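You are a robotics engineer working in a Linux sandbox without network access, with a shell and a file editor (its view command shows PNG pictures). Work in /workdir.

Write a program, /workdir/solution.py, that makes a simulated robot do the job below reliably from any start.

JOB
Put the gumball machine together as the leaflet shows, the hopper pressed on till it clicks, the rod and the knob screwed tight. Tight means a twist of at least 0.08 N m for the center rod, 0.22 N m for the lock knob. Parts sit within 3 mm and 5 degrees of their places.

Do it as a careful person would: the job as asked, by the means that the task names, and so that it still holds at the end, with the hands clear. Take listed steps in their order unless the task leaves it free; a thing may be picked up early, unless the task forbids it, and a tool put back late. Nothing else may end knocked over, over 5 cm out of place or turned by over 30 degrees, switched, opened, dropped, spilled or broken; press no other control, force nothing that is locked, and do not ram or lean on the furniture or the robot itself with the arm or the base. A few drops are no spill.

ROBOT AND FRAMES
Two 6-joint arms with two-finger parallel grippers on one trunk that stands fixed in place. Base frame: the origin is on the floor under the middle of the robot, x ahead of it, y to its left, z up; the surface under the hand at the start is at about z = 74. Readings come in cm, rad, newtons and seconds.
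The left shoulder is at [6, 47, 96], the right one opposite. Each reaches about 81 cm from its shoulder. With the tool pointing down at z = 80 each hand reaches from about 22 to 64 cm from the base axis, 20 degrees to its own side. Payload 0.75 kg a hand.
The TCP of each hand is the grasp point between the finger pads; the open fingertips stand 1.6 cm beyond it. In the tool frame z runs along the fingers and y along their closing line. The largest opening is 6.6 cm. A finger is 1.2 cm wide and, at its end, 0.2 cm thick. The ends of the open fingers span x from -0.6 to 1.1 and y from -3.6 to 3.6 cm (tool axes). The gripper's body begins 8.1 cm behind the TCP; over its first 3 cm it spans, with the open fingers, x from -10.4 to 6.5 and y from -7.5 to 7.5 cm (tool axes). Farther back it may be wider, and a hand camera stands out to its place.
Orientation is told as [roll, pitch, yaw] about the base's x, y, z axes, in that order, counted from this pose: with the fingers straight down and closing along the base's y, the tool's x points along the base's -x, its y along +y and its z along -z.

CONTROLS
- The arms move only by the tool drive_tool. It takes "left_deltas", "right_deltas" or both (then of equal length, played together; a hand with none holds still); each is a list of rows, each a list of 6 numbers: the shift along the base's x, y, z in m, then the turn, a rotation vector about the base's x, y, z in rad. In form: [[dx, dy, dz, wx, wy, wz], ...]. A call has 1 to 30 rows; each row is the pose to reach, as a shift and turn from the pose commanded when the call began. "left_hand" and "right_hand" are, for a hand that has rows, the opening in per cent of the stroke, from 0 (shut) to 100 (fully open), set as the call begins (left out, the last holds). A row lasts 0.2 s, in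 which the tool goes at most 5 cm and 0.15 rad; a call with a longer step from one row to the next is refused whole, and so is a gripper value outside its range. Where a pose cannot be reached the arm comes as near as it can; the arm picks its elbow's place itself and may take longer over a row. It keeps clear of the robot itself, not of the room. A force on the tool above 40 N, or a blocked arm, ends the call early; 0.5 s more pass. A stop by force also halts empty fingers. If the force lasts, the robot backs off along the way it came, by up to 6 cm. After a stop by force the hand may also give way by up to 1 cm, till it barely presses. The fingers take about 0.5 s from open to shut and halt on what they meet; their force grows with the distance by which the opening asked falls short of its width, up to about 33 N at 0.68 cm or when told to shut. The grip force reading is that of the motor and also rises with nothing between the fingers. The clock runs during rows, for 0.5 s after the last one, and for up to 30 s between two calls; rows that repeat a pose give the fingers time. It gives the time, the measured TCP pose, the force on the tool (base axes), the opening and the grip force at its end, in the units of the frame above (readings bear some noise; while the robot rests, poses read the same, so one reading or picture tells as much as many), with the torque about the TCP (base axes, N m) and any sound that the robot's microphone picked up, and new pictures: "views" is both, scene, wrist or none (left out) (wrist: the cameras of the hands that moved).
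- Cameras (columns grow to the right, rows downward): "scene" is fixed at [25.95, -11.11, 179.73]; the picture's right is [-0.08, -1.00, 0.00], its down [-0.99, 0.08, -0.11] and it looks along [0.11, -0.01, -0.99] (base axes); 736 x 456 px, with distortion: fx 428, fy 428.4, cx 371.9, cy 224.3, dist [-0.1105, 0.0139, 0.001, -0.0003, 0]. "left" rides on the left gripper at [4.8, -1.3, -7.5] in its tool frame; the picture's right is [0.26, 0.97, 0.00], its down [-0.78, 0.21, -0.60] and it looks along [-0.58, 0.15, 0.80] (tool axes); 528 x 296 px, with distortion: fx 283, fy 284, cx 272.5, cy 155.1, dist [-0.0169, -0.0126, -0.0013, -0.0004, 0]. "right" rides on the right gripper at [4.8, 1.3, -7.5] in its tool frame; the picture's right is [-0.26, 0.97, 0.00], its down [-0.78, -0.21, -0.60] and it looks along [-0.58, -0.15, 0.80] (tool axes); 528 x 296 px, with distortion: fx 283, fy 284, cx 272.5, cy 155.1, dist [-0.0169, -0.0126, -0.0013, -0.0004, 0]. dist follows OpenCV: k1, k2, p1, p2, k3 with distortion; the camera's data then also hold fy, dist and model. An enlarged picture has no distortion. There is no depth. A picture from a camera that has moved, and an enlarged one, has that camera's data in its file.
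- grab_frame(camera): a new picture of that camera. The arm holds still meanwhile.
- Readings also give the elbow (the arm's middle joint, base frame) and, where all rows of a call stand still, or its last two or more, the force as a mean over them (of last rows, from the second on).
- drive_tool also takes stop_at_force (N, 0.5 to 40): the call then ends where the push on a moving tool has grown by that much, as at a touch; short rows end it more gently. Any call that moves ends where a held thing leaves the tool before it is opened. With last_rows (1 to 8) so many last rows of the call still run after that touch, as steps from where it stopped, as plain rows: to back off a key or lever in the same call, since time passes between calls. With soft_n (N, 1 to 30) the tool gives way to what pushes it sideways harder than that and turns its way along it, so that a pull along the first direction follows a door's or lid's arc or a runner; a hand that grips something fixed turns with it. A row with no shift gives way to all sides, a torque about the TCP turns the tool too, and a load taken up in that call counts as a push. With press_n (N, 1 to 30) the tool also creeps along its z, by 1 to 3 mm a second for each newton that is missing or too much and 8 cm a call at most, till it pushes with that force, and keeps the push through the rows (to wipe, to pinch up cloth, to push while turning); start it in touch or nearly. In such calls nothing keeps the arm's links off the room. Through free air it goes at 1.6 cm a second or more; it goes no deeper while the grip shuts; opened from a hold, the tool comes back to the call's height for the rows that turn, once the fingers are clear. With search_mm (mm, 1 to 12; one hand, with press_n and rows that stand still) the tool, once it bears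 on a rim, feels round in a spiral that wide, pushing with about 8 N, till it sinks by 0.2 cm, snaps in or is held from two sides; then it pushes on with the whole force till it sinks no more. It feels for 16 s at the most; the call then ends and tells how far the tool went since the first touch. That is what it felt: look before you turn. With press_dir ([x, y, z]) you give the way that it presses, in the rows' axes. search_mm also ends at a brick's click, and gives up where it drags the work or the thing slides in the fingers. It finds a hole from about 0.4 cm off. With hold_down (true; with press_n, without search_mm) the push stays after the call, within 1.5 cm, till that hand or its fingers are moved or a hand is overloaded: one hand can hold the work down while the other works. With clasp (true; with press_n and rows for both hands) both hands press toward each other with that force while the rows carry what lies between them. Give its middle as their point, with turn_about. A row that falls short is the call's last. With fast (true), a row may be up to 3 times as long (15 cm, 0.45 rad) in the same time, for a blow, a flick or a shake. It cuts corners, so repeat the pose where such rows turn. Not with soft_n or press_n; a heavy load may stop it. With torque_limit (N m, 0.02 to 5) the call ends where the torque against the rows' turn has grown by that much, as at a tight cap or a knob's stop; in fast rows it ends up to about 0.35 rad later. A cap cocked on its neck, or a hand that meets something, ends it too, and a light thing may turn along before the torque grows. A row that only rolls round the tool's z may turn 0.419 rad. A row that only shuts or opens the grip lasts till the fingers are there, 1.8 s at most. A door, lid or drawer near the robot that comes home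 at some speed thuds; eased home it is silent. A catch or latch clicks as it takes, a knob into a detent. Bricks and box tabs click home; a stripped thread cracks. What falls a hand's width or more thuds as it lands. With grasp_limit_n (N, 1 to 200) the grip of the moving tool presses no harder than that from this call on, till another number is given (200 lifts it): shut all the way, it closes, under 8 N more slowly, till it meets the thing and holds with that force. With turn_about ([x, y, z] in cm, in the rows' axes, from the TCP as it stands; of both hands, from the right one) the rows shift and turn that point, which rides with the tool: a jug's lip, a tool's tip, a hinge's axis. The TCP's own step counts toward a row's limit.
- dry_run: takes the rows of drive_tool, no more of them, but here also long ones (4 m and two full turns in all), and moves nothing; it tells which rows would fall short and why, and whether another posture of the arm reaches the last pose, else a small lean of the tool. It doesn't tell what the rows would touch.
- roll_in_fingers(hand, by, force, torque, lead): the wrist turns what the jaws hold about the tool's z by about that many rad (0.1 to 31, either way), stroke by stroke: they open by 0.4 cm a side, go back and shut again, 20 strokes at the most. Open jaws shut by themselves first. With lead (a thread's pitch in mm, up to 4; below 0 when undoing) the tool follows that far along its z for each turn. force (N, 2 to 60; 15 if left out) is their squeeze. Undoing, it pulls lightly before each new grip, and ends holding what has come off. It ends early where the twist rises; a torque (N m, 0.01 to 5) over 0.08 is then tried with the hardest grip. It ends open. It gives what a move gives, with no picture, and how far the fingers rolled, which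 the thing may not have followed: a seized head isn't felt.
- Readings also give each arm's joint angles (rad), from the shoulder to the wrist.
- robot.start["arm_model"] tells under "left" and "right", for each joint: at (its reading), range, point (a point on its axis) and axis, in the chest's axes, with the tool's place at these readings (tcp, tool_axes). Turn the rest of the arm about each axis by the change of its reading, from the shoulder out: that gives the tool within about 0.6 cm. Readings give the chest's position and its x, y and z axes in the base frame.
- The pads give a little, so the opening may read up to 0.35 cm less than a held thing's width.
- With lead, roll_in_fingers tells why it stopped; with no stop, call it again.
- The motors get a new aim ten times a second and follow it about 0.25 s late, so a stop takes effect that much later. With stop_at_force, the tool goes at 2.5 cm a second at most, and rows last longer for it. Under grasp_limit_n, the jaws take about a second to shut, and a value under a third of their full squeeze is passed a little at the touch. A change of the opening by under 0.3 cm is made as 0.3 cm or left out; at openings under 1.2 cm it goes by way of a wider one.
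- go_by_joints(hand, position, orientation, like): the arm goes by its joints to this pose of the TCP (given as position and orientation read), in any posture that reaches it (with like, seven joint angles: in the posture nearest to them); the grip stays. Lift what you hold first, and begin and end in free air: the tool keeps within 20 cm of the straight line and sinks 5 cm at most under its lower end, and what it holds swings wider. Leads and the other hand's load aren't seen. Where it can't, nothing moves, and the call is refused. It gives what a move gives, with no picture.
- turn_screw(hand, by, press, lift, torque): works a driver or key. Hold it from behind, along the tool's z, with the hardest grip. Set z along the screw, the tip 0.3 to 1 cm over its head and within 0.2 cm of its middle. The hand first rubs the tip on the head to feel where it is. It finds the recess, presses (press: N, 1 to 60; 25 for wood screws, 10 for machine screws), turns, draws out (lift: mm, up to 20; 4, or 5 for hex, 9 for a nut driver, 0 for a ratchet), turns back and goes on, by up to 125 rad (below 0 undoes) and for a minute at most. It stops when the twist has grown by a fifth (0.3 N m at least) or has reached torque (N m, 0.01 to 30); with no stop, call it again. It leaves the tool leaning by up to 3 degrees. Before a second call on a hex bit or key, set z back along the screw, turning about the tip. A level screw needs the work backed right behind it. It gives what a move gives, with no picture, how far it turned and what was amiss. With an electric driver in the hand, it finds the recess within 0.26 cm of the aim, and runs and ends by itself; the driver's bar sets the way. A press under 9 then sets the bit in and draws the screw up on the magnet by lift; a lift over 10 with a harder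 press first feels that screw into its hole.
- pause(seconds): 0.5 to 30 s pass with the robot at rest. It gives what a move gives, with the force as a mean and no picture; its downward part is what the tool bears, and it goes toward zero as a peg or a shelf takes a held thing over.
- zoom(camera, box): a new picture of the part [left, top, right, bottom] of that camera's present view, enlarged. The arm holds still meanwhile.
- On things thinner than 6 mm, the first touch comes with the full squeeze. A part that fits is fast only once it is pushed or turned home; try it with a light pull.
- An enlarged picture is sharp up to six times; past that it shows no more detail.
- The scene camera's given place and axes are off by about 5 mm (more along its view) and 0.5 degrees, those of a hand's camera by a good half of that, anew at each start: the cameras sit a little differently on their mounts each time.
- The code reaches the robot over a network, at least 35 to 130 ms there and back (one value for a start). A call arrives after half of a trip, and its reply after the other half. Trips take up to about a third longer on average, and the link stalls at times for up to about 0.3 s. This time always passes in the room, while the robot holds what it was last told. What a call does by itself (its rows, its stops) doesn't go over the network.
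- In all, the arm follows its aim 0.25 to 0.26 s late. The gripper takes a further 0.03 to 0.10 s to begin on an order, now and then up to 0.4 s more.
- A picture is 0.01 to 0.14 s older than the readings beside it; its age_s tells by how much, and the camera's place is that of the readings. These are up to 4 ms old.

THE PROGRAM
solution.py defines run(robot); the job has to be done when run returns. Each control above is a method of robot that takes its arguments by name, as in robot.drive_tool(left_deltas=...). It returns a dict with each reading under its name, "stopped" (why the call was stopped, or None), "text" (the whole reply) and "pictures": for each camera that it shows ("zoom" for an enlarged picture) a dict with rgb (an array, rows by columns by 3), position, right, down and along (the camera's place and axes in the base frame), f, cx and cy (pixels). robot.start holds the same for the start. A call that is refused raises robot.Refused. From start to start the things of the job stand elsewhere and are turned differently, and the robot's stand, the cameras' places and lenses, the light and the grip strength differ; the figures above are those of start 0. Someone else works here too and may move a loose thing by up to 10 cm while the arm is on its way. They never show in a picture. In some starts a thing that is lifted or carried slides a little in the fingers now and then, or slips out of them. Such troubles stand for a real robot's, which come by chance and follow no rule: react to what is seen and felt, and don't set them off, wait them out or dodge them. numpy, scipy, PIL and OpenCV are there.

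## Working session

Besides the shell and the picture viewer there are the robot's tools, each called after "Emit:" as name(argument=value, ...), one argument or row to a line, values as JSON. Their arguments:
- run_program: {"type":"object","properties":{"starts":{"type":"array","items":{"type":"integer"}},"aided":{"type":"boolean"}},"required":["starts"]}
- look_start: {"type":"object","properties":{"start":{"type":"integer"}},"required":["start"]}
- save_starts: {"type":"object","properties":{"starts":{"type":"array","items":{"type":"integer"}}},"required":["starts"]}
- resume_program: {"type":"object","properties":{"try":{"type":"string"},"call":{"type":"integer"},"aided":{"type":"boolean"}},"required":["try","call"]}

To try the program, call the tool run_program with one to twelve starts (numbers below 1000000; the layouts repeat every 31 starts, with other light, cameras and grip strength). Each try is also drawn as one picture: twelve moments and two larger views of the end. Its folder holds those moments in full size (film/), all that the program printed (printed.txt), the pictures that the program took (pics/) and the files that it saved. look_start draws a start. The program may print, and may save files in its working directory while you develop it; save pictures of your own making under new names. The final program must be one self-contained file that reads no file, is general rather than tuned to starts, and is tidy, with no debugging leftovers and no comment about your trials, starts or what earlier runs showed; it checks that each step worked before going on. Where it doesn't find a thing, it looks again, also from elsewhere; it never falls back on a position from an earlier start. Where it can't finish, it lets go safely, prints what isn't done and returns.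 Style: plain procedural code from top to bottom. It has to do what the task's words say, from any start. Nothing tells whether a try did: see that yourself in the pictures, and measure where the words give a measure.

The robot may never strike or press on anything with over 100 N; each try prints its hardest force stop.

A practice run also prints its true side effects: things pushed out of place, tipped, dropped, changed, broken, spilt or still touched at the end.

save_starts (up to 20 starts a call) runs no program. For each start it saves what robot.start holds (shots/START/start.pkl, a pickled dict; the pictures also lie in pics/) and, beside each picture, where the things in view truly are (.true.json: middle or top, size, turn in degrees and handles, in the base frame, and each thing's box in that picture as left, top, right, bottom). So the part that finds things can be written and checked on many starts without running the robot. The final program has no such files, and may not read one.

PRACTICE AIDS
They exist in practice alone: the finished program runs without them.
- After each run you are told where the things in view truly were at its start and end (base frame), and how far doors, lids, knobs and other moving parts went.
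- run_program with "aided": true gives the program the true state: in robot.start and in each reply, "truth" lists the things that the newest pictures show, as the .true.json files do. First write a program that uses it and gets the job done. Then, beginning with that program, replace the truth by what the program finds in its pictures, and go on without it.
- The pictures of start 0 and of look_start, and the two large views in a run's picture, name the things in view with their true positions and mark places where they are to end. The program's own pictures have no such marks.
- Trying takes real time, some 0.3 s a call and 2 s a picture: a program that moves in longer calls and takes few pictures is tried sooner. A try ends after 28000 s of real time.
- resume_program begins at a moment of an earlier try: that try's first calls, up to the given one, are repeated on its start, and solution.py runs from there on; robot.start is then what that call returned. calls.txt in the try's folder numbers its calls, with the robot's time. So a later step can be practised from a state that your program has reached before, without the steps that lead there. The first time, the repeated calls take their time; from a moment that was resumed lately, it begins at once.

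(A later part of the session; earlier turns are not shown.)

```bash
cd /workdir; cat src/a_geometry.py src/b_parts.py src/c_pictures.py
```

```text
"""Puts the gumball machine together.

Every part has a small 3-D model. The edges of these models are matched in the pictures, and one Kalman filter
keeps the places of the parts, the hands and the cameras. Lengths are in cm, angles in rad.
"""
import cv2
import numpy as np
from scipy.spatial import ConvexHull
from scipy.spatial.transform import Rotation

HANDS = ("left", "right")
TABLE_Z = 74.0
UP = np.array([0.0, 0.0, 1.0])
PLAIN, RED, BLACK, STEEL, GOLD, WHITE, BLUE, GLASS, FINGER = range(9)


# ---------------------------------------------------------------- poses (4 x 4 matrices)

def turn(vector):
    return cv2.Rodrigues(np.array(vector, float))[0]


def turn_vector(rot):
    return Rotation.from_matrix(rot).as_rotvec()


def pose(place=(0, 0, 0), rot=None, yaw=0.0):
    out = np.eye(4)
    out[:3, :3] = turn([0, 0, yaw]) if rot is None else rot
    out[:3, 3] = place
    return out


def inverse(t):
    return pose(-t[:3, :3].T @ t[:3, 3], t[:3, :3].T)


def apply(t, points):
    return np.asarray(points, float) @ t[:3, :3].T + t[:3, 3]


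def twist(step, pivot=np.zeros(3)):
    """The motion that turns by step[3:] about the pivot and then shifts by step[:3]."""
    rot = turn(step[3:])
    return pose(pivot - rot @ pivot + step[:3], rot)


def difference(a, b):
    """The shift and the turn that lead from pose b to pose a."""
    return np.r_[a[:3, 3] - b[:3, 3], turn_vector(a[:3, :3] @ b[:3, :3].T)]


def yaw_of(t):
    return float(np.arctan2(t[1, 0] - t[0, 1], t[0, 0] + t[1, 1]))


def tilt_of(t):
    return float(np.arccos(np.clip(t[2, 2], -1, 1)))


def wrap(angle, period=2 * np.pi):
    return (angle + period / 2) % period - period / 2


def length(vector):
    return float(np.linalg.norm(vector))


def ramp(value, zero, one):
    return np.clip((value - zero) / (one - zero), 0, 1)


# ---------------------------------------------------------------- the arms

SHOULDER = {"left": np.array([6.0, 47.0, 96.0]), "right": np.array([6.0, -47.0, 96.0])}
LINKS = np.array([[0, 0, 0], [6, 0, 30], [0, 0, 30], [0, 0, 0], [0, 0, 0], [0, 0, 20.0]])
AXES = np.array([[0, 0, 1], [0, 1, 0], [0, 1, 0], [0, 0, 1], [0, 1, 0], [0, 0, 1.0]])
DOWN = np.diag([-1.0, 1, -1])


def forward(hand, joints):
    """The tool's pose at these joint angles, and how it shifts and turns with each of them."""
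    rot, place, axes, places = np.eye(3), SHOULDER[hand], [], []
    for angle, axis, link in zip(joints, AXES, LINKS):
        axes.append(rot @ axis)
        places.append(place)
        rot = rot @ turn(axis * angle)
        place = place + rot @ link
    return pose(place, rot), np.vstack([np.cross(axes, place - np.array(places)).T, np.array(axes).T])


def wrist_of(hand, tool):
    return tool[:3, 3] - LINKS[5, 2] * tool[:3, 2] - SHOULDER[hand]


def joints_for(hand, tool):
    wrist = wrist_of(hand, tool)
    upper, fore, span = length(LINKS[1]), length(LINKS[2]), length(wrist)
    crook = np.arctan2(LINKS[1, 0], LINKS[1, 2])
    bend = np.arccos(np.clip((span ** 2 - upper ** 2 - fore ** 2) / (2 * upper * fore), -1, 1))
    heading = np.arctan2(wrist[1], wrist[0])
    pitch = np.arctan2(length(wrist[:2]), wrist[2]) - np.arctan2(fore * np.sin(bend), upper + fore * np.cos(bend))
    m = (turn([0, 0, heading]) @ turn([0, pitch + bend, 0])).T @ tool[:3, :3]
    return np.array([heading, pitch - crook, bend + crook, np.arctan2(m[1, 2], m[0, 2]),
                     np.arccos(np.clip(m[2, 2], -1, 1)), np.arctan2(m[2, 1], -m[2, 0])])


def read_pose(reply, hand):
    return pose(reply[hand + "_position"], Rotation.from_euler("xyz", reply[hand + "_orientation"]).as_matrix() @ DOWN)


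# ---------------------------------------------------------------- meshes

def loft(loops, colour, closed=False):
    """A solid through counter-clockwise loops of equal length, listed bottom, outside, top."""
    loops = np.array(loops, float)
    count, n = loops.shape[:2]
    faces = [[k * n + i, k * n + (i + 1) % n, (k + 1) % count * n + (i + 1) % n, (k + 1) % count * n + i]
             for k in range(count - (not closed)) for i in range(n)]
    if not closed:
        faces += [list(range(n - 1, -1, -1)), list(range((count - 1) * n, count * n))]
    return {"points": loops.reshape(-1, 3), "faces": faces, "colours": [colour] * len(faces)}


def lathe(profile, colour, closed=False, sides=40):
    angles = np.arange(sides) * 2 * np.pi / sides
    return loft([[(r * np.cos(a), r * np.sin(a), z) for a in angles] for r, z in profile], colour, closed)


def prism(outline, low, high, colour):
    return loft([[(x, y, z) for x, y in outline] for z in (low, high)], colour)


def rectangle(x0, x1, y0, y1, z):
    return [(x0, y0, z), (x1, y0, z), (x1, y1, z), (x0, y1, z)]


def block(x0, x1, y0, y1, low, high, colour):
    return loft([rectangle(x0, x1, y0, y1, z) for z in (low, high)], colour)


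def oblong(x, y, z, cut):
    """A level rectangle of these half sizes with its corners cut."""
    return [(a, b, z) for a, b in [(x, cut - y), (x, y - cut), (x - cut, y), (cut - x, y),
                                   (-x, y - cut), (-x, cut - y), (cut - x, -y), (x - cut, -y)]]


def moved(piece, t):
    return dict(piece, points=apply(t, piece["points"]))


def mesh(*pieces):
    """Joins pieces and lists their face normals and their edges with the two faces at each."""
    points, faces, colours = np.zeros((0, 3)), [], []
    for piece in pieces:
        faces += [np.array(face) + len(points) for face in piece["faces"]]
        points = np.vstack([points, piece["points"]])
        colours += piece["colours"]
    normals = np.array([np.cross(points[f], points[np.roll(f, -1)]).sum(0) for f in faces])
    normals /= np.linalg.norm(normals, axis=1, keepdims=True) + 1e-12
    owner = {(a, b): k for k, f in enumerate(faces) for a, b in zip(f, np.roll(f, -1))}
    edges = np.array([(a, b, k, owner[b, a]) for (a, b), k in owner.items() if a < b])
    middle = (points.min(0) + points.max(0)) / 2
    return {"points": points, "faces": faces, "normals": normals, "edges": edges, "colours": np.array(colours),
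            "first": np.array([f[0] for f in faces]), "middle": middle,
            "radius": np.linalg.norm(points - middle, axis=1).max(),
            "sharp": (normals[edges[:, 2]] * normals[edges[:, 3]]).sum(1) < 0.8}


# ---------------------------------------------------------------- the parts (origin in the middle of the foot)

def base_mesh():
    out, inner, slot, floor, rail = 5.2, 4.62, 2.29, 4.19, 4.73
    walls = [(slot, -out), (out, -out), (out, out), (-out, out), (-out, -out), (-slot, -out), (-slot, -inner),
             (-inner, -inner), (-inner, inner), (inner, inner), (inner, -inner), (slot, -inner)]
    return mesh(loft([oblong(6.4, 6.4, 0.05, 0.15), oblong(6.4, 6.4, 0.92, 0.15), oblong(6.21, 6.21, 1.11, 0.1)], RED),
                block(-out, out, -out, out, 1.11, floor, RED), prism(walls, floor, 9.0, RED),
                block(-slot, slot, -out, -inner, floor, 4.48, RED),
                block(2.75, 2.98, -1.41, 3.0, floor, rail, RED), block(-2.98, -2.75, -1.41, 3.0, floor, rail, RED),
                block(-2.05, 2.05, -2.05, -1.82, floor, rail, RED), block(-2.05, 2.05, 3.29, 3.51, floor, rail, RED),
                block(-1.5, 1.5, -5.75, -out, 1.4, 3.85, STEEL))


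def cup_mesh():
    return mesh(loft([oblong(2.5, 2.4, 0, 0.15), oblong(2.5, 2.4, 3.8, 0.15), oblong(2.29, 2.19, 3.8, 0.05),
                      oblong(2.29, 2.19, 0.2, 0.05)], BLACK))


def mechanism_mesh():
    half = [(2.8, -0.74), (2.8, -0.39), (2.17, -0.39), (2.17, 0.39), (2.75, 0.39), (2.75, 1.53)]
    return mesh(prism(half + [(-x, y) for x, y in half[::-1]], 0, 4.5, STEEL),
                block(-1.67, 1.67, -2.04, -1.28, 1.47, 2.06, GOLD), block(-1.28, 1.28, -0.7, -0.48, 4.4, 4.51, BLACK))


def hopper_mesh():
    return mesh(block(-5.2, 5.2, -5.2, 5.2, 0.55, 1.08, RED),
                lathe([(3.62, 1.08), (3.9, 1.08), (3.9, 2.6), (3.75, 2.93), (3.62, 2.93)], RED, True),
                lathe([(0.48, 1.08), (0.48, 3.67)], RED, sides=16), lathe([(0.3, 3.67), (0.3, 5.0)], STEEL, sides=16))


def wheel_mesh():
    return mesh(lathe([(3.04, 0), (3.4, 0), (3.4, 0.89), (3.04, 0.89)], WHITE, True),
                lathe([(0.55, 0), (1.07, 0), (1.07, 2.5), (0.55, 2.5)], WHITE, True, 24),
                *[moved(block(1.0, 3.06, -0.2, 0.2, 0, 0.89, WHITE), pose(yaw=k * np.pi / 3)) for k in range(6)])


def plate_mesh():
    angles = np.linspace(0, 0.99, 6)
    blade = [(3.4 * np.cos(a), 3.4 * np.sin(a)) for a in angles] + [(1.5 * np.cos(a), 1.5 * np.sin(a)) for a in angles[::-1]]
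    return mesh(lathe([(1.22, 0), (1.7, 0), (1.7, 1.6), (1.22, 1.6)], BLUE, True, 32),
                *[moved(prism(blade, 0, 0.34, BLUE), pose(yaw=k * 2 * np.pi / 3)) for k in range(3)])


def rod_mesh():
    return mesh(lathe([(0.8, 0), (0.8, 7.0)], STEEL, sides=6), lathe([(0.3, 7.0), (0.3, 11.0)], STEEL, sides=16))


def stand_mesh():
    return mesh(loft([oblong(2.6, 2.6, 0, 0.08), oblong(2.6, 2.6, 2.5, 0.08), oblong(1.04, 1.04, 2.5, 0.01),
                      oblong(1.04, 1.04, 0.4, 0.01)], BLACK))


def globe_mesh():
    ball = [(5.98 * np.cos(a), 4.8 + 4.95 * np.sin(a)) for a in np.linspace(-0.66, 0.74, 12)]
    return mesh(lathe([(4.0, 1.25), (4.0, 0), (4.3, 0), (4.3, 1.25)] + ball + [(3.85, 8.55), (3.85, 9.6), (3.6, 9.6), (3.6, 8.55)],
                      GLASS, sides=48))


def ring_mesh():
    return mesh(lathe([(4.0, 0), (4.4, 0), (4.4, 1.2), (3.32, 1.2), (3.32, 0.78), (4.0, 0.78)], BLACK, True, 48))


def lid_mesh():
    return mesh(lathe([(0.39, 0), (4.85, 0), (4.85, 0.25), (4.38, 0.96), (1.585, 1.79), (1.585, 3.1), (0.39, 3.1)],
                      RED, True, 48))


def knob_mesh():
    return mesh(lathe([(1.38, 0), (1.38, 1.4), (1.22, 1.75), (0.61, 2.1)], GOLD, sides=24))


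def finger_mesh(opening, whole):
    """Both fingers in the tool's frame: their wedges alone, or whole."""
    sections = [(-3.3, -2.24, 1.46, 0.5, 2.33), (1.5, -0.5, 0.5, 0.0, 0.16)]
    if whole:
        sections = [(-6.2, -3.3, 2.7, 0.8, 2.9), (-5.2, -3.0, 2.8, 0.7, 2.9), (-4.0, -2.55, 2.2, 0.58, 2.6)] + sections
    spans = lambda side, near, far: sorted((side * (opening / 2 + near), side * (opening / 2 + far)))
    return mesh(*[loft([rectangle(TIP_X + x0, TIP_X + x1, *spans(side, near, far), z) for z, x0, x1, near, far in sections], FINGER)
                  for side in (1, -1)])


TIP_X = 0.35
HOPPER_PLUG = mesh(block(-4.5, 4.5, -2.5, 2.5, 0, 0.55, RED))
MESHES = {"base": base_mesh(), "cup": cup_mesh(), "mechanism": mechanism_mesh(), "hopper": hopper_mesh(),
          "wheel": wheel_mesh(), "plate": plate_mesh(), "rod": rod_mesh(), "globe": globe_mesh(), "ring": ring_mesh(),
          "lid": lid_mesh(), "knob": knob_mesh(), "stand": stand_mesh()}


# ---------------------------------------------------------------- pictures

SHADES = np.array([[170, 170, 170], [130, 25, 30], [35, 35, 35], [170, 170, 170], [170, 130, 40], [170, 170, 170],
                   [35, 70, 130], [170, 170, 170], [25, 25, 25]], np.float32)


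def camera_pose(picture):
    u, _, vt = np.linalg.svd(np.array([picture["right"], picture["down"], picture["along"]], float).T)
    return pose(picture["position"], u @ vt)


def make_view(picture, camera):
    """A picture without distortion, with its lens and with how much each pixel looks like each material."""
    rgb, f, cx, cy = picture["rgb"], picture["f"], picture["cx"], picture["cy"]
    if picture.get("dist") is not None:
        lens = np.array([[f, 0, cx], [0, picture.get("fy", f), cy], [0, 0, 1.0]])
        plain = np.array([[f, 0, cx], [0, f, cy], [0, 0, 1.0]])
        maps = cv2.initUndistortRectifyMap(lens, np.array(picture["dist"], float), None, plain, rgb.shape[1::-1], cv2.CV_32FC1)
        rgb = cv2.remap(rgb, *maps, cv2.INTER_CUBIC, borderMode=cv2.BORDER_REPLICATE)
    image = cv2.GaussianBlur(rgb.astype(np.float32), (0, 0), 0.8)
    r, g, b = image.transpose(2, 0, 1)
    gold = ramp((g - b) / (g + b + 20), 0.16, 0.3)
    red = ramp((r - g) / (r + g + 20), 0.08, 0.22) * (1 - gold)
    blue = ramp((b - r) / (b + r + 20), 0.08, 0.25)
    grey, bright = 1 - np.maximum(np.maximum(red, gold), blue), image.max(2)
    black, anything = grey * ramp(bright, 135, 85), np.ones_like(r)
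    looks = np.array([anything, red, black, anything, gold, grey * ramp(bright, 35, 70), blue, anything, black])
    return {"rgb": rgb, "image": image, "looks": looks, "camera": camera, "pose": camera_pose(picture), "f": f,
            "centre": np.array([cx, cy], float), "size": np.array(rgb.shape[1::-1])}


def pixels(view, points):
    local = apply(inverse(view["pose"]), points)
    return local[..., :2] / np.maximum(local[..., 2:], 0.3) * view["f"] + view["centre"]


def on_level(view, uv, z):
    """Where the rays through these pixels meet the level z."""
    flat = (np.asarray(uv, float) - view["centre"]) / view["f"]
    ray = np.concatenate([flat, np.ones(flat.shape[:-1] + (1,))], -1) @ view["pose"][:3, :3].T
    return view["pose"][:3, 3] + ray * (z - view["pose"][2, 3]) / ray[..., 2:]


def render(view, things):
    """Which face shows at each pixel (0: none), and each face's plane, normal, material and thing."""
    width, height = view["size"]
    nearness, index = np.zeros((height, width), np.float32), np.zeros((height, width), np.int32)
    planes, normals, colours, owners = [np.zeros((1, 3))], [np.zeros((1, 3))], [[PLAIN]], [[-1]]
    count, (cx, cy), f = 1, view["centre"], view["f"]
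    xs, ys = np.arange(width, dtype=np.float32), np.arange(height, dtype=np.float32)[:, None]
    to_pixels = np.array([[1 / f, 0, -cx / f], [0, 1 / f, -cy / f], [0, 0, 1]])
    for number, (shape, place) in enumerate(things):
        local = inverse(view["pose"]) @ place
        points, normal = apply(local, shape["points"]), shape["normals"] @ local[:3, :3].T
        offset = (normal * points[shape["first"]]).sum(1)
        plane = normal / np.minimum(offset, -1e-6)[:, None] @ to_pixels
        uv = np.clip(points[:, :2] / np.maximum(points[:, 2:], 0.3) * f + view["centre"], -3e4, 3e4)
        fine = np.round(uv * 16).astype(np.int32)
        for k in np.flatnonzero((offset < -1e-3) & (shape["colours"] != GLASS)):
            face = shape["faces"][k]
            x0, y0, w, h = cv2.boundingRect(fine[face] >> 4)
            x1, y1, x0, y0 = min(x0 + w + 1, width), min(y0 + h + 1, height), max(x0, 0), max(y0, 0)
            if x1 <= x0 or y1 <= y0:
                continue
            mask = np.zeros((y1 - y0, x1 - x0), np.uint8)
            cv2.fillPoly(mask, [fine[face] - np.int32([x0 * 16, y0 * 16])], 1, shift=4)
            a, b, c = plane[k].tolist()
            near = np.minimum(a * xs[x0:x1] + (b * ys[y0:y1] + c), 1 / max(points[face, 2].min(), 0.3))
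            mask = mask.view(bool) & (near > nearness[y0:y1, x0:x1])
            nearness[y0:y1, x0:x1][mask] = near[mask]
            index[y0:y1, x0:x1][mask] = count + k
        count += len(plane)
        planes.append(plane)
        normals.append(normal)
        colours.append(shape["colours"])
        owners.append([number] * len(plane))
    return {"index": index, "nearness": nearness, "planes": np.vstack(planes), "normals": np.vstack(normals),
            "colours": np.concatenate(colours), "owners": np.concatenate(owners)}


def edge_normals(view, points, ways):
    way = pixels(view, points + 0.01 * ways) - pixels(view, points)
    return way[:, ::-1] * [1, -1] / (np.linalg.norm(way, axis=1, keepdims=True) + 1e-9)


def edge_samples(view, shape, place, others, margin=5):
    """Points on the edges of a thing that the camera should see, with their directions and the materials beside them."""
    drawn = render(view, [(shape, place)] + others)
    points = apply(place, shape["points"])
    facing = ((shape["normals"] @ place[:3, :3].T) * (view["pose"][:3, 3] - points[shape["first"]])).sum(1) > 0
    a, b, f1, f2 = shape["edges"].T
    glass = shape["colours"][0] == GLASS
    edges = np.flatnonzero((facing[f1] != facing[f2]) | (shape["sharp"] & (facing[f1] | glass)))
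    corners = pixels(view, points)
    sizes = np.minimum(np.linalg.norm(corners[a[edges]] - corners[b[edges]], axis=1), 2000)
    sizes /= np.clip(sizes.sum() / 500, 2, 5)
    ends = np.cumsum(sizes)
    marks = np.arange(0.5, ends[-1])
    which = np.searchsorted(ends, marks)
    share, edges = 1 - (ends[which] - marks) / sizes[which], edges[which]
    ways = points[b[edges]] - points[a[edges]]
    points = points[a[edges]] + ways * share[:, None]
    ways /= np.linalg.norm(ways, axis=1, keepdims=True)
    uv, depth = pixels(view, points), apply(inverse(view["pose"]), points)[:, 2]
    keep = ((uv > 5) & (uv < view["size"] - 6)).all(1) & (depth > 2)
    uv, normals = np.clip(uv, 5, view["size"] - 6), edge_normals(view, points, ways)
    at = lambda picture, spots: picture[tuple(np.round(spots).astype(int).T[::-1])]
    sides = [at(drawn["index"], uv + side * normals) for side in (-2, 2)]
    gaps = [1 / np.maximum((drawn["planes"][s, :2] * uv).sum(1) + drawn["planes"][s, 2], 1e-4) - depth for s in sides]
    colours = np.column_stack([drawn["colours"][s] for s in sides])
    cover = np.where(drawn["owners"][drawn["index"]] > 0, drawn["nearness"], 0).astype(np.float32)
    keep &= np.minimum(*gaps) > -0.25
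    keep &= at(cv2.erode(drawn["nearness"], np.ones((3, 3), np.uint8)), uv) * (depth - 0.25) < 1
    keep &= at(cv2.dilate(cover, np.ones((2 * margin + 1,) * 2, np.uint8)), uv) * (depth - 0.6) < 1
    keep &= (((drawn["normals"][sides[0]] * drawn["normals"][sides[1]]).sum(1) < 0.85) | (np.abs(gaps[0] - gaps[1]) > 0.2)
             | (colours[:, 0] != colours[:, 1]) | glass)
    keep &= ~np.isin(colours, (BLACK, FINGER)).all(1) | (colours == BLACK).all(1)
    return {"points": points[keep], "ways": ways[keep], "colours": colours[keep], "edges": edges[keep], "share": share[keep]}


def edge_merit(view, colours, before, after, step):
    """How well each colour step (0 to 1) suits an edge with these materials at the pixels before and after it."""
    spot = lambda uv: np.clip(uv + 0.5, 0, view["size"] - 1).astype(int).T[::-1]
    (v0, u0), (v1, u1) = spot(before), spot(after)
    looks = view["looks"][colours[:, 0], v0, u0] * view["looks"][colours[:, 1], v1, u1]
    if step is None:
        step = view["image"][v1, u1] - view["image"][v0, u0]
    else:
        step = step.swapaxes(0, 1)
    size = np.sqrt((step * step).sum(-1))
    wrong = (step * (SHADES[colours[:, 1]] - SHADES[colours[:, 0]])).sum(-1) < 0
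    half = np.where(colours[:, 0] == colours[:, 1], 10, np.where(SHADES[colours[:, 0], 1] == SHADES[colours[:, 1], 1], 12, 30))
    return (size / (size + half) * (0.1 + 0.9 * looks) * (1 - 0.8 * wrong)).T


def match_edges(view, edges, width):
    """For each edge point: its normal, how far along that the picture's edge lies, and the merit of the match."""
    uv, normals = pixels(view, edges["points"]), edge_normals(view, edges["points"], edges["ways"])
    reach = int(2.5 * width) + 2
    line = uv[:, None] + np.arange(-reach - 1, reach + 2)[None, :, None] * normals[:, None]
    shade = 0
    for side in (-1.5, 0, 1.5):
        spots = (line + side * (normals[:, ::-1] * [1, -1])[:, None]).astype(np.float32)
        shade = shade + cv2.remap(view["image"], spots[..., 0], spots[..., 1], cv2.INTER_LINEAR, borderMode=cv2.BORDER_REPLICATE) / 3
    step, line = shade[:, 2:] - shade[:, :-2], line[:, 1:-1]
    size, offsets = np.linalg.norm(step, axis=2), np.arange(-reach, reach + 1)
    merit = edge_merit(view, edges["colours"], line - 2.5 * normals[:, None], line + 2.5 * normals[:, None], step * 1.6)
    merit = merit[:, 1:-1] * (size[:, 1:-1] > size[:, :-2]) * (size[:, 1:-1] >= size[:, 2:])
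    merit *= np.exp(-0.5 * (offsets[1:-1] / width) ** 2)
    rows, best = np.arange(len(uv)), merit.argmax(1)
    a, b, c = (size[rows, best + k] for k in range(3))
    return normals, offsets[best + 1] + np.clip((a - c) / (2 * (a - 2 * b + c) - 1e-6), -0.5, 0.5), merit[rows, best]


def pixel_rates(view, points, normals, pivot):
    """How far each point's image moves along its normal for a small shift and turn about the pivot."""
    local = apply(inverse(view["pose"]), points)
    rate = np.column_stack([normals, -(normals * local[:, :2]).sum(1) / local[:, 2]]) * view["f"] / local[:, 2:]
    rate = rate @ view["pose"][:3, :3].T
    return np.hstack([rate, np.cross(points - pivot, rate)])


def shifted(edges, motion):
    return dict(edges, points=apply(motion, edges["points"]), ways=edges["ways"] @ motion[:3, :3].T)


def search_pose(view, edges, pivot, doubt):
    """A few distinct steps, drawn from the doubt about a thing's pose, that bring its edges near those in the picture."""
    few = slice(None, None, 1 + len(edges["points"]) // 130)
    points, colours = edges["points"][few], edges["colours"][few]
    uv, normals = pixels(view, points), edge_normals(view, points, edges["ways"][few])
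    root = np.linalg.cholesky(doubt)
    rates = np.stack([pixel_rates(view, points, np.tile(axis, (len(uv), 1)), pivot) for axis in np.eye(2)], 1) @ root
    _, spread, axes = np.linalg.svd(rates.reshape(-1, 6) / np.sqrt(len(uv)), full_matrices=False)
    rates, root = rates @ axes.T, root @ axes.T
    if spread[0] < 1.5:
        return [np.zeros(6)]
    gap = 2.0
    while np.prod(1 + 3 * spread / gap) > 1500:
        gap *= 1.2
    random = np.random.default_rng(0)
    draws = random.normal(size=(int(np.prod(1 + 3 * spread / gap) * 2) + 100, 6)) * 1.3 * np.minimum(spread / gap, 1)
    for narrowing in range(4):
        spots = uv[:, None] + (rates @ draws.T).transpose(0, 2, 1)
        merit = edge_merit(view, colours, spots - gap * normals[:, None], spots + gap * normals[:, None], None)
        order = np.argsort((draws ** 2).sum(1) / 250 - merit.mean(0))[:300]
        best = []
        while len(order) and len(best) < (8, 6, 4, 3)[narrowing]:
            best.append(draws[order[0]])
            order = order[np.linalg.norm((draws[order] - best[-1]) * spread, axis=1) > 1.5 * gap]
        draws = np.vstack([best] + [draw + random.normal(size=(60, 6)) * np.minimum(0.45 * gap / spread, 0.7) for draw in best])
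        gap = max(2.0, 0.6 * gap)
    return [root @ draw for draw in best]


def refine_pose(view, edges, pivot, doubt, step, widths):
    """Fits edge points to the picture. Gives the step, what the picture tells about it, and the merit of the fit."""
    for width in widths:
        now = shifted(edges, twist(step, pivot))
        normals, offsets, merit = match_edges(view, now, width)
        rates = pixel_rates(view, now["points"], normals, pivot + step[:3])
        blur = 0.02 * view["f"] / length(pivot - view["pose"][:3, 3])
        weights = merit / (0.15 * width ** 2 + blur ** 2) * min(0.3, 40 / len(merit))
        told = rates.T @ (rates * weights[:, None])
        pull = rates.T @ (weights * offsets) + told @ step
        step = np.linalg.solve(told + np.linalg.inv(doubt), pull)
    return {"step": step, "told": told, "pull": pull, "merit": merit.mean(), "count": len(merit),
            "surprise": step @ np.linalg.solve(doubt, step)}


def fit_pose(view, shape, place, doubt, others):
    """Where a thing lies in a picture, as a step about its middle from the expected place; None if it is out of sight."""
    pivot = apply(place, shape["middle"])
    edges = edge_samples(view, shape, place, others)
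    if len(edges["points"]) < 15:
        return None
    fits = [refine_pose(view, edges, pivot, doubt, step, (3, 3, 2, 2, 1.5)) for step in search_pose(view, edges, pivot, doubt)]
    step = max(fits, key=lambda fit: fit["merit"] - fit["surprise"] / 250)["step"]
    edges = edge_samples(view, shape, twist(step, pivot) @ place, others)
    if len(edges["points"]) < 15:
        return None
    return refine_pose(view, shifted(edges, inverse(twist(step, pivot))), pivot, doubt, step, (2, 2, 1.5, 1.5, 1.5))
```

```bash
cd /workdir; cat src/d_filter.py src/d_finding.py
```

```text
# ---------------------------------------------------------------- the filter: frames that hang on one another

FRAMES = ["table", "scene", "left", "right", "left eye", "right eye", "left joints", "right joints"] + list(MESHES)
SLOT = {name: slice(6 * k, 6 * k + 6) for k, name in enumerate(FRAMES)}
SAG = np.array([0.07, 0.07, 0.07, 0.0035, 0.0035, 0.0035])


def new_world(robot):
    start = robot.start
    world = {"robot": robot, "reply": start, "parent": dict.fromkeys(MESHES, "table"), "local": {},
             "doubt": np.eye(6 * len(FRAMES)) * 1e-8, "offsets": {}, "read": {}, "mount": {}, "aim": {}, "bias": {}, "way": {}, "lens": {}, "held": {}, "seats": {}, "shift": np.zeros(3), "stuck": set(), "heard": "", "idle twists": []}
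    set_frame(world, "table", None, pose([0, 0, TABLE_Z]), [0, 0, 0.15, 0, 0, 0])
    set_frame(world, "scene", None, camera_pose(start["pictures"]["scene"]), [0.5, 0.5, 1.0, 0.009, 0.009, 0.009])
    for hand in HANDS:
        world["read"][hand] = read_pose(start, hand)
        world["aim"][hand] = joints_for(hand, pose(start[hand + "_position"], DOWN))
        world["mount"][hand] = inverse(world["read"][hand]) @ camera_pose(start["pictures"][hand])
        world["offsets"][hand], world["bias"][hand], world["way"][hand] = np.zeros((3, 6))
        loosen(world, hand + " joints", [0.008, 0.012, 0.012, 0.035, 0.035, 0.05])
        set_frame(world, hand, None, pose(), SAG)
        set_frame(world, hand + " eye", hand, world["mount"][hand], [0.35, 0.35, 0.35, 0.005, 0.005, 0.005])
    for camera, picture in start["pictures"].items():
        world["lens"][camera] = dict(picture, size=np.array(picture["rgb"].shape[1::-1]))
    return world


def set_frame(world, name, parent, local, spread):
    world["parent"][name], world["local"][name] = parent, local
    world["doubt"][SLOT[name]] = 0
    world["doubt"][:, SLOT[name]] = 0
    loosen(world, name, spread)


def loosen(world, name, spread):
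    world["doubt"][SLOT[name], SLOT[name]] += np.diag(np.square(spread) + 1e-8)


def arm_state(world, hand):
    """The tool's pose with the joints' zero errors put right, and how it changes with them."""
    joints = joints_for(hand, world["read"][hand])
    true, rates = forward(hand, joints + world["offsets"][hand])
    return true @ inverse(forward(hand, joints)[0]) @ world["read"][hand], rates


def placed(world, name):
    parent, local = world["parent"][name], world["local"][name]
    if name in HANDS:
        return arm_state(world, name)[0] @ local
    return local if parent is None else placed(world, parent) @ local


def rates_of(world, name, pivot):
    """How a frame shifts at the pivot, and turns, with each number of the filter's state."""
    rates = np.zeros((6, 6 * len(FRAMES)))
    while name is not None:
        place = placed(world, name)
        carry = np.eye(6)
        carry[:3, 3:] = np.cross(np.eye(3), pivot - place[:3, 3]).T
        rates[:, SLOT[name]] = carry @ np.kron(np.eye(2), place[:3, :3])
        if name in HANDS:
            rates[:, SLOT[name + " joints"]] = carry @ arm_state(world, name)[1]
        name = world["parent"][name]
    return rates


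def learn(world, rates, told, pull):
    """Takes in a measurement of rates @ state, given by its information matrix and vector."""
    gain = world["doubt"] @ rates.T @ np.linalg.inv(np.eye(len(told)) + told @ rates @ world["doubt"] @ rates.T)
    step = gain @ pull
    doubt = world["doubt"] - gain @ told @ rates @ world["doubt"]
    world["doubt"] = (doubt + doubt.T) / 2
    for name in world["local"]:
        world["local"][name] = world["local"][name] @ twist(step[SLOT[name]])
    for hand in HANDS:
        world["offsets"][hand] = world["offsets"][hand] + step[SLOT[hand + " joints"]]


def hang(world, name, parent):
    """Hangs a frame on another one, leaving its place and what is known about that as they are."""
    place = placed(world, name)
    change = np.eye(6 * len(FRAMES))
    change[SLOT[name]] = np.kron(np.eye(2), place[:3, :3].T) @ (rates_of(world, name, place[:3, 3])
                                                               - rates_of(world, parent, place[:3, 3]))
    world["doubt"] = change @ world["doubt"] @ change.T
    world["parent"][name], world["local"][name] = parent, inverse(placed(world, parent)) @ place


def note_reading(world, hand, reading):
    """Takes in a new reading of a hand's pose; the farther it has moved, the less is known of its sag."""
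    step = difference(reading, world["read"][hand])
    world["read"][hand] = reading
    kept = np.exp(-(length(step[:3]) + 20 * length(step[3:])) / 25)
    world["local"][hand] = twist(kept * difference(world["local"][hand], pose()))
    world["doubt"][SLOT[hand]] *= kept
    world["doubt"][:, SLOT[hand]] *= kept
    loosen(world, hand, SAG * np.sqrt(1 - kept ** 2))


def call(world, control, **arguments):
    reply = getattr(world["robot"], control)(**arguments)
    world["heard"] += str(reply.get("heard") or "")
    if "right_position" in reply:
        world["reply"] = reply
        for hand in HANDS:
            note_reading(world, hand, read_pose(reply, hand))
    return reply


# ---------------------------------------------------------------- looking

def eye_of(camera):
    return camera if camera == "scene" else camera + " eye"


def opening(world, hand):
    return world["reply"][hand + "_gripper_width"]


def snap(world, camera, points=None):
    """A new picture, enlarged on these points if any are given."""
    if points is None:
        view = make_view(call(world, "grab_frame", camera=camera)["pictures"][camera], camera)
    else:
        view = make_view(call(world, "zoom", camera=camera, box=box_round(world, camera, points))["pictures"]["zoom"], camera)
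    if camera in HANDS:
        note_reading(world, camera, view["pose"] @ inverse(world["mount"][camera]))
    view["pose"] = placed(world, eye_of(camera))
    return view


def box_round(world, camera, points):
    lens = world["lens"][camera]
    local = apply(inverse(placed(world, eye_of(camera))), points)
    flat = local[:, :2] / np.maximum(local[:, 2:], 1)
    uv = np.clip(flat * (1 + lens["dist"][0] * np.minimum((flat ** 2).sum(1, keepdims=True), 1)) * lens["f"]
                 + [lens["cx"], lens["cy"]], 0, lens["size"])
    half = lens["size"] / 2 * np.clip(((uv.max(0) - uv.min(0) + 16) / lens["size"]).max(), 1 / 6, 0.98)
    middle = np.clip((uv.min(0) + uv.max(0)) / 2, half, lens["size"] - half)
    return [int(value) for value in np.r_[middle - half, middle + half]]


def outline(world, name, extra=0.0):
    """Points all round a part, pushed outward by the extra distance."""
    shape = MESHES[name]
    spokes = shape["points"][::1 + len(shape["points"]) // 100] - shape["middle"]
    return apply(placed(world, name), shape["middle"] + spokes * (1 + extra / np.linalg.norm(spokes, axis=1, keepdims=True)))


def in_the_way(world, view, name, shape, place):
    """The other things that show near a thing in a picture."""
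    things = [(MESHES[other], placed(world, other)) for other in MESHES if other != name and other in world["local"]]
    eye = view["pose"][:3, 3]

    def cone(thing):
        way = apply(thing[1], thing[0]["middle"]) - eye
        return way / length(way), np.arcsin(min(thing[0]["radius"] / length(way), 1))

    way, width = cone((shape, place))
    things = [thing for thing in things if np.arccos(np.clip(cone(thing)[0] @ way, -1, 1)) < cone(thing)[1] + width]
    return things + [(finger_mesh(opening(world, hand), True), placed(world, hand)) for hand in HANDS if hand != name]


def measure(world, view, name):
    """Fits a part, or a hand's fingers, to a picture, without changing what is known."""
    view["pose"], place = placed(world, eye_of(view["camera"])), placed(world, name)
    shape = finger_mesh(opening(world, name), False) if name in HANDS else MESHES[name]
    pivot = apply(place, shape["middle"])
    rates = rates_of(world, name, pivot) - rates_of(world, eye_of(view["camera"]), pivot)
    doubt = rates @ world["doubt"] @ rates.T + 1e-8 * np.eye(6)
    fit = fit_pose(view, shape, place, doubt, [] if name in HANDS else in_the_way(world, view, name, shape, place))
    return fit and dict(fit, rates=rates)


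def observe(world, view, name):
    """Learns from a picture where a thing is. Tells whether it was seen."""
    fit = measure(world, view, name)
    seen = bool(fit and fit["merit"] > LEAST_MERIT.get(name, 0.24) and fit["surprise"] < 40)
    if seen:
        learn(world, fit["rates"], fit["told"], fit["pull"])
    return seen


LEAST_MERIT = {"globe": 0.15, "rod": 0.2, "cup": 0.2}


# ---------------------------------------------------------------- finding the parts on the table

CELL = 0.25
GRID = np.mgrid[16:80:CELL, -62:42:CELL, TABLE_Z:TABLE_Z + 1][..., 0].transpose(1, 2, 0)
# For each part as seen from above: its material, the height and the two radii at which that shows, and after
# how many degrees of turn it looks the same.
SIGNS = {"base": (RED, 4, 0, 7.2, 360), "lid": (RED, 1, 0, 4.8, 0), "hopper": (RED, 1.1, 0, 6.0, 90), "ring": (BLACK, 1, 3.3, 4.4, 0),
         "plate": (BLUE, 0.5, 1.2, 3.2, 120), "knob": (GOLD, 1.2, 0, 1.3, 0), "globe": (GLASS, 5, 3.8, 5.8, 0),
         "cup": (BLACK, 2.5, 0, 2.7, 180), "stand": (BLACK, 1.8, 1.2, 2.8, 90), "wheel": (WHITE, 0.9, 0, 3.4, 60),
         "mechanism": (STEEL, 2.5, 0, 2.3, 360)}
SURE_MERIT = {"globe": 0.32, "knob": 0.32, "stand": 0.2}
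ROD_IN_STAND = pose([0, 0, 0.4])
LOOKOUTS = [("right", 28, -25, 0.2), ("left", 28, 15, -0.2), ("right", 45, -42, 1.2), ("left", 45, 30, -1.2)]


def from_above(view, layer, height):
    uv = pixels(view, GRID + UP * height).astype(np.float32)
    return cv2.remap(layer, uv[..., 0], uv[..., 1], cv2.INTER_LINEAR)


def bare_table(view):
    """How much each pixel looks like the table's top."""
    shade = np.log(view["image"] + 8)
    middle = from_above(view, shade, 0)[(np.abs(GRID[..., 0] - 45) < 17) & (np.abs(GRID[..., 1] + 10) < 27)]
    table = np.median(middle[middle[:, 0] > 0], axis=0)
    for allowed in (1.6, 1.0):
        off = shade - table
        bright = off.mean(2)
        bare = (ramp(np.linalg.norm(off - bright[..., None], axis=2) / allowed, 0.07, 0.035)
                * ramp(bright / allowed, -0.35, -0.2) * ramp(bright / allowed, 0.18, 0.1)).astype(np.float32)
        weight = cv2.GaussianBlur(bare, (0, 0), 25)[..., None]
        table = (cv2.GaussianBlur(shade * bare[..., None], (0, 0), 25) + 0.05 * table) / (weight + 0.05)
    return bare


def ring_mean(layer, inner, outer):
    reach = int(outer / CELL) + 1
    radii = np.hypot(*np.mgrid[-reach:reach + 1, -reach:reach + 1]) * CELL
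    kernel = ((radii >= inner) & (radii <= outer)).astype(np.float32)
    return cv2.filter2D(layer, -1, kernel / kernel.sum(), borderType=cv2.BORDER_CONSTANT)


def likely_spots(view, bare, name, taken):
    """Places where the table shows a patch of a part's size and colour, with their scores, the likeliest first."""
    material, height, inner, outer, _ = SIGNS[name]
    looks = view["looks"][material] if material in (RED, BLUE, GOLD) else 1 - view["looks"][[RED, BLUE]].max(0)
    if material in (BLACK, WHITE, GLASS):
        dark = ramp(view["image"].mean(2) / np.average(view["image"].mean(2), weights=bare + 1e-6), 0.75, 0.55)
        looks = looks * (dark if material == BLACK else 1 - 0.7 * dark)
    patch, around = from_above(view, (looks * (1 - bare)).astype(np.float32), height), from_above(view, bare, height)
    score = (ring_mean(patch, inner, outer) - ring_mean(patch, outer + 0.6, outer + 1.8)) * (0.3 + ring_mean(around, outer + 1, outer + 3))
    for thing in taken:
        score[sideways_gap(thing, GRID) < 0.4 * outer] = 0
    spots = []
    while score.max() > 0.15 and len(spots) < 5:
        spots.append((score.max(), GRID.reshape(-1, 3)[score.argmax()]))
        score[np.linalg.norm(GRID - spots[-1][1], axis=2) < outer + 2] = 0
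    return spots


def try_spot(view, name, spot, riders):
    """The merit and the pose of the best fit of a part near a spot, in whatever turn. The riders stand in or on it."""
    period, fits = SIGNS[name][4], [(0.0, pose(spot))]
    doubt = np.diag(np.square([0.7, 0.7, 0.2, 0.005, 0.005, 0.15 if period else 0.001]))
    for yaw in np.radians(range(0, max(period, 1), 30)):
        place = pose(spot, yaw=yaw)
        fit = fit_pose(view, MESHES[name], place, doubt, [(shape, place @ local) for shape, local in riders])
        if fit:
            fits.append((fit["merit"], twist(fit["step"], apply(place, MESHES[name]["middle"])) @ place))
    print("   tried", name, spot, np.round([fit[0] for fit in fits[1:]], 2))  # DBG
    return max(fits, key=lambda fit: fit[0])


def riders_of(world, name):
    if name == "stand":
        return [(MESHES["rod"], ROD_IN_STAND)]
    return [(MESHES[other], inverse(placed(world, name)) @ placed(world, other)) for other in machine(world)[1:] if name == "base"]


def search(world, camera, names):
    """Searches all that a camera sees for these parts. Gives the names of those that it didn't find."""
    view, missing = overview(world, camera), list(names)
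    bare = bare_table(view)
    for name in names:
        best, size = (0.0,), SIGNS[name][3] + 2
        for score, spot in likely_spots(view, bare, name, obstacles(world, missing + (machine(world) if name == "base" else []))):
            if 0.75 * score > best[0]:
                close = snap(world, camera, spot + np.mgrid[-size:size:2j, -size:size:2j, 0:BODIES[name][3]:2j].reshape(3, -1).T)
                merit, place = try_spot(close, name, spot, riders_of(world, name))
                if merit > SURE_MERIT.get(name, 0.36) and score * merit > best[0]:
                    best = (score * merit, place, close)
        if best[0]:
            set_frame(world, name, "table", pose(best[1][:3, 3] * [1, 1, 0], yaw=yaw_of(best[1])), [0.1, 0.1, 0, 0, 0, 0.03])
            fit = measure(world, best[2], name)
            if fit:
                loosen(world, name, [10, 10, 0, 0, 0, 0.1])
                learn(world, fit["rates"], fit["told"], fit["pull"])
                missing.remove(name)
    return missing


def overview(world, camera):
    return snap(world, camera, None if camera in HANDS else np.mgrid[21:75:2j, -56:36:2j, TABLE_Z:TABLE_Z + 1].reshape(3, -1).T)


def find(world, names):
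    """Looks for parts from above and then, as long as any is missing, with the hands' cameras from several sides."""
    for hand in HANDS:
        park(world, hand)
    missing = search(world, "scene", names)
    for hand, x, y, yaw in LOOKOUTS:
        if missing:
            glide(world, hand, [pose([x, y, 108], turn([0, 0, yaw]) @ DOWN)], width=FULL_OPENING)
            missing = search(world, hand, missing)
            park(world, hand)
    if missing and search(world, "scene", missing):
        raise Trouble("not found: " + ", ".join(missing))


def survey(world):
    """Finds all parts, and ties what the camera above sees to what the right hand sees."""
    find(world, list(SIGNS))
    stand = world["local"]["stand"]
    set_frame(world, "rod", "stand", ROD_IN_STAND @ pose(yaw=wrap(yaw_of(stand), np.pi / 2) - yaw_of(stand)), [0.1, 0.1, 0, 0.01, 0.01, 0.05])
    hang(world, "rod", "table")
    view = overview(world, "scene")
    bare = bare_table(view)
    mark_out(world, from_above(view, bare, 0) > 0.5)
    for hand in HANDS:
        calibrate(world, hand)
    travel(world, "right", view_pose(world, "right", "base", 0.4))
    look_at(world, "right", "base", 3.0)
    look_at(world, "right", "base")
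    mark_out(world, from_above(dict(view, pose=placed(world, "scene")), bare, 0) > 0.5)


def mark_out(world, bare):
    """Takes for the place to work in what lies between the parts, and the bare table within the box round them."""
    points = np.vstack([footprint(name, placed(world, name)) for name in BODIES])
    sides = ConvexHull(points[:, :2]).equations
    between = (GRID[..., :2] @ sides[:, :2].T + sides[:, 2]).max(-1) < 0
    boxed = ((GRID > points.min(0)) & (GRID < points.max(0)))[..., :2].all(-1)
    world["area"] = CELL * cv2.distanceTransform((between | boxed & bare).astype(np.uint8), cv2.DIST_L2, 5)
    world["back"] = max(points[:, 0].max() + 1.5, placed(world, "stand")[0, 3] + 10)


def review(world):
    """Checks from above that the loose parts still are where they were, and finds those that aren't."""
    for hand in HANDS:
        park(world, hand)
    view, lost = overview(world, "scene"), []
    there = lambda fit, name: fit is not None and fit["merit"] > SURE_MERIT.get(name, 0.36) and fit["surprise"] < 40
    for name in SIGNS:
        if name != "stand" and world["parent"][name] == "table":
            loosen(world, name, [0.05, 0.05, 0, 0, 0, 0.005])
            if not (there(measure(world, view, name), name)
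                    or there(measure(world, snap(world, "scene", outline(world, name, 2)), name), name)):
                lost.append(name)
    if lost:
        print("   lost", lost)  # DBG
        find(world, lost)
```

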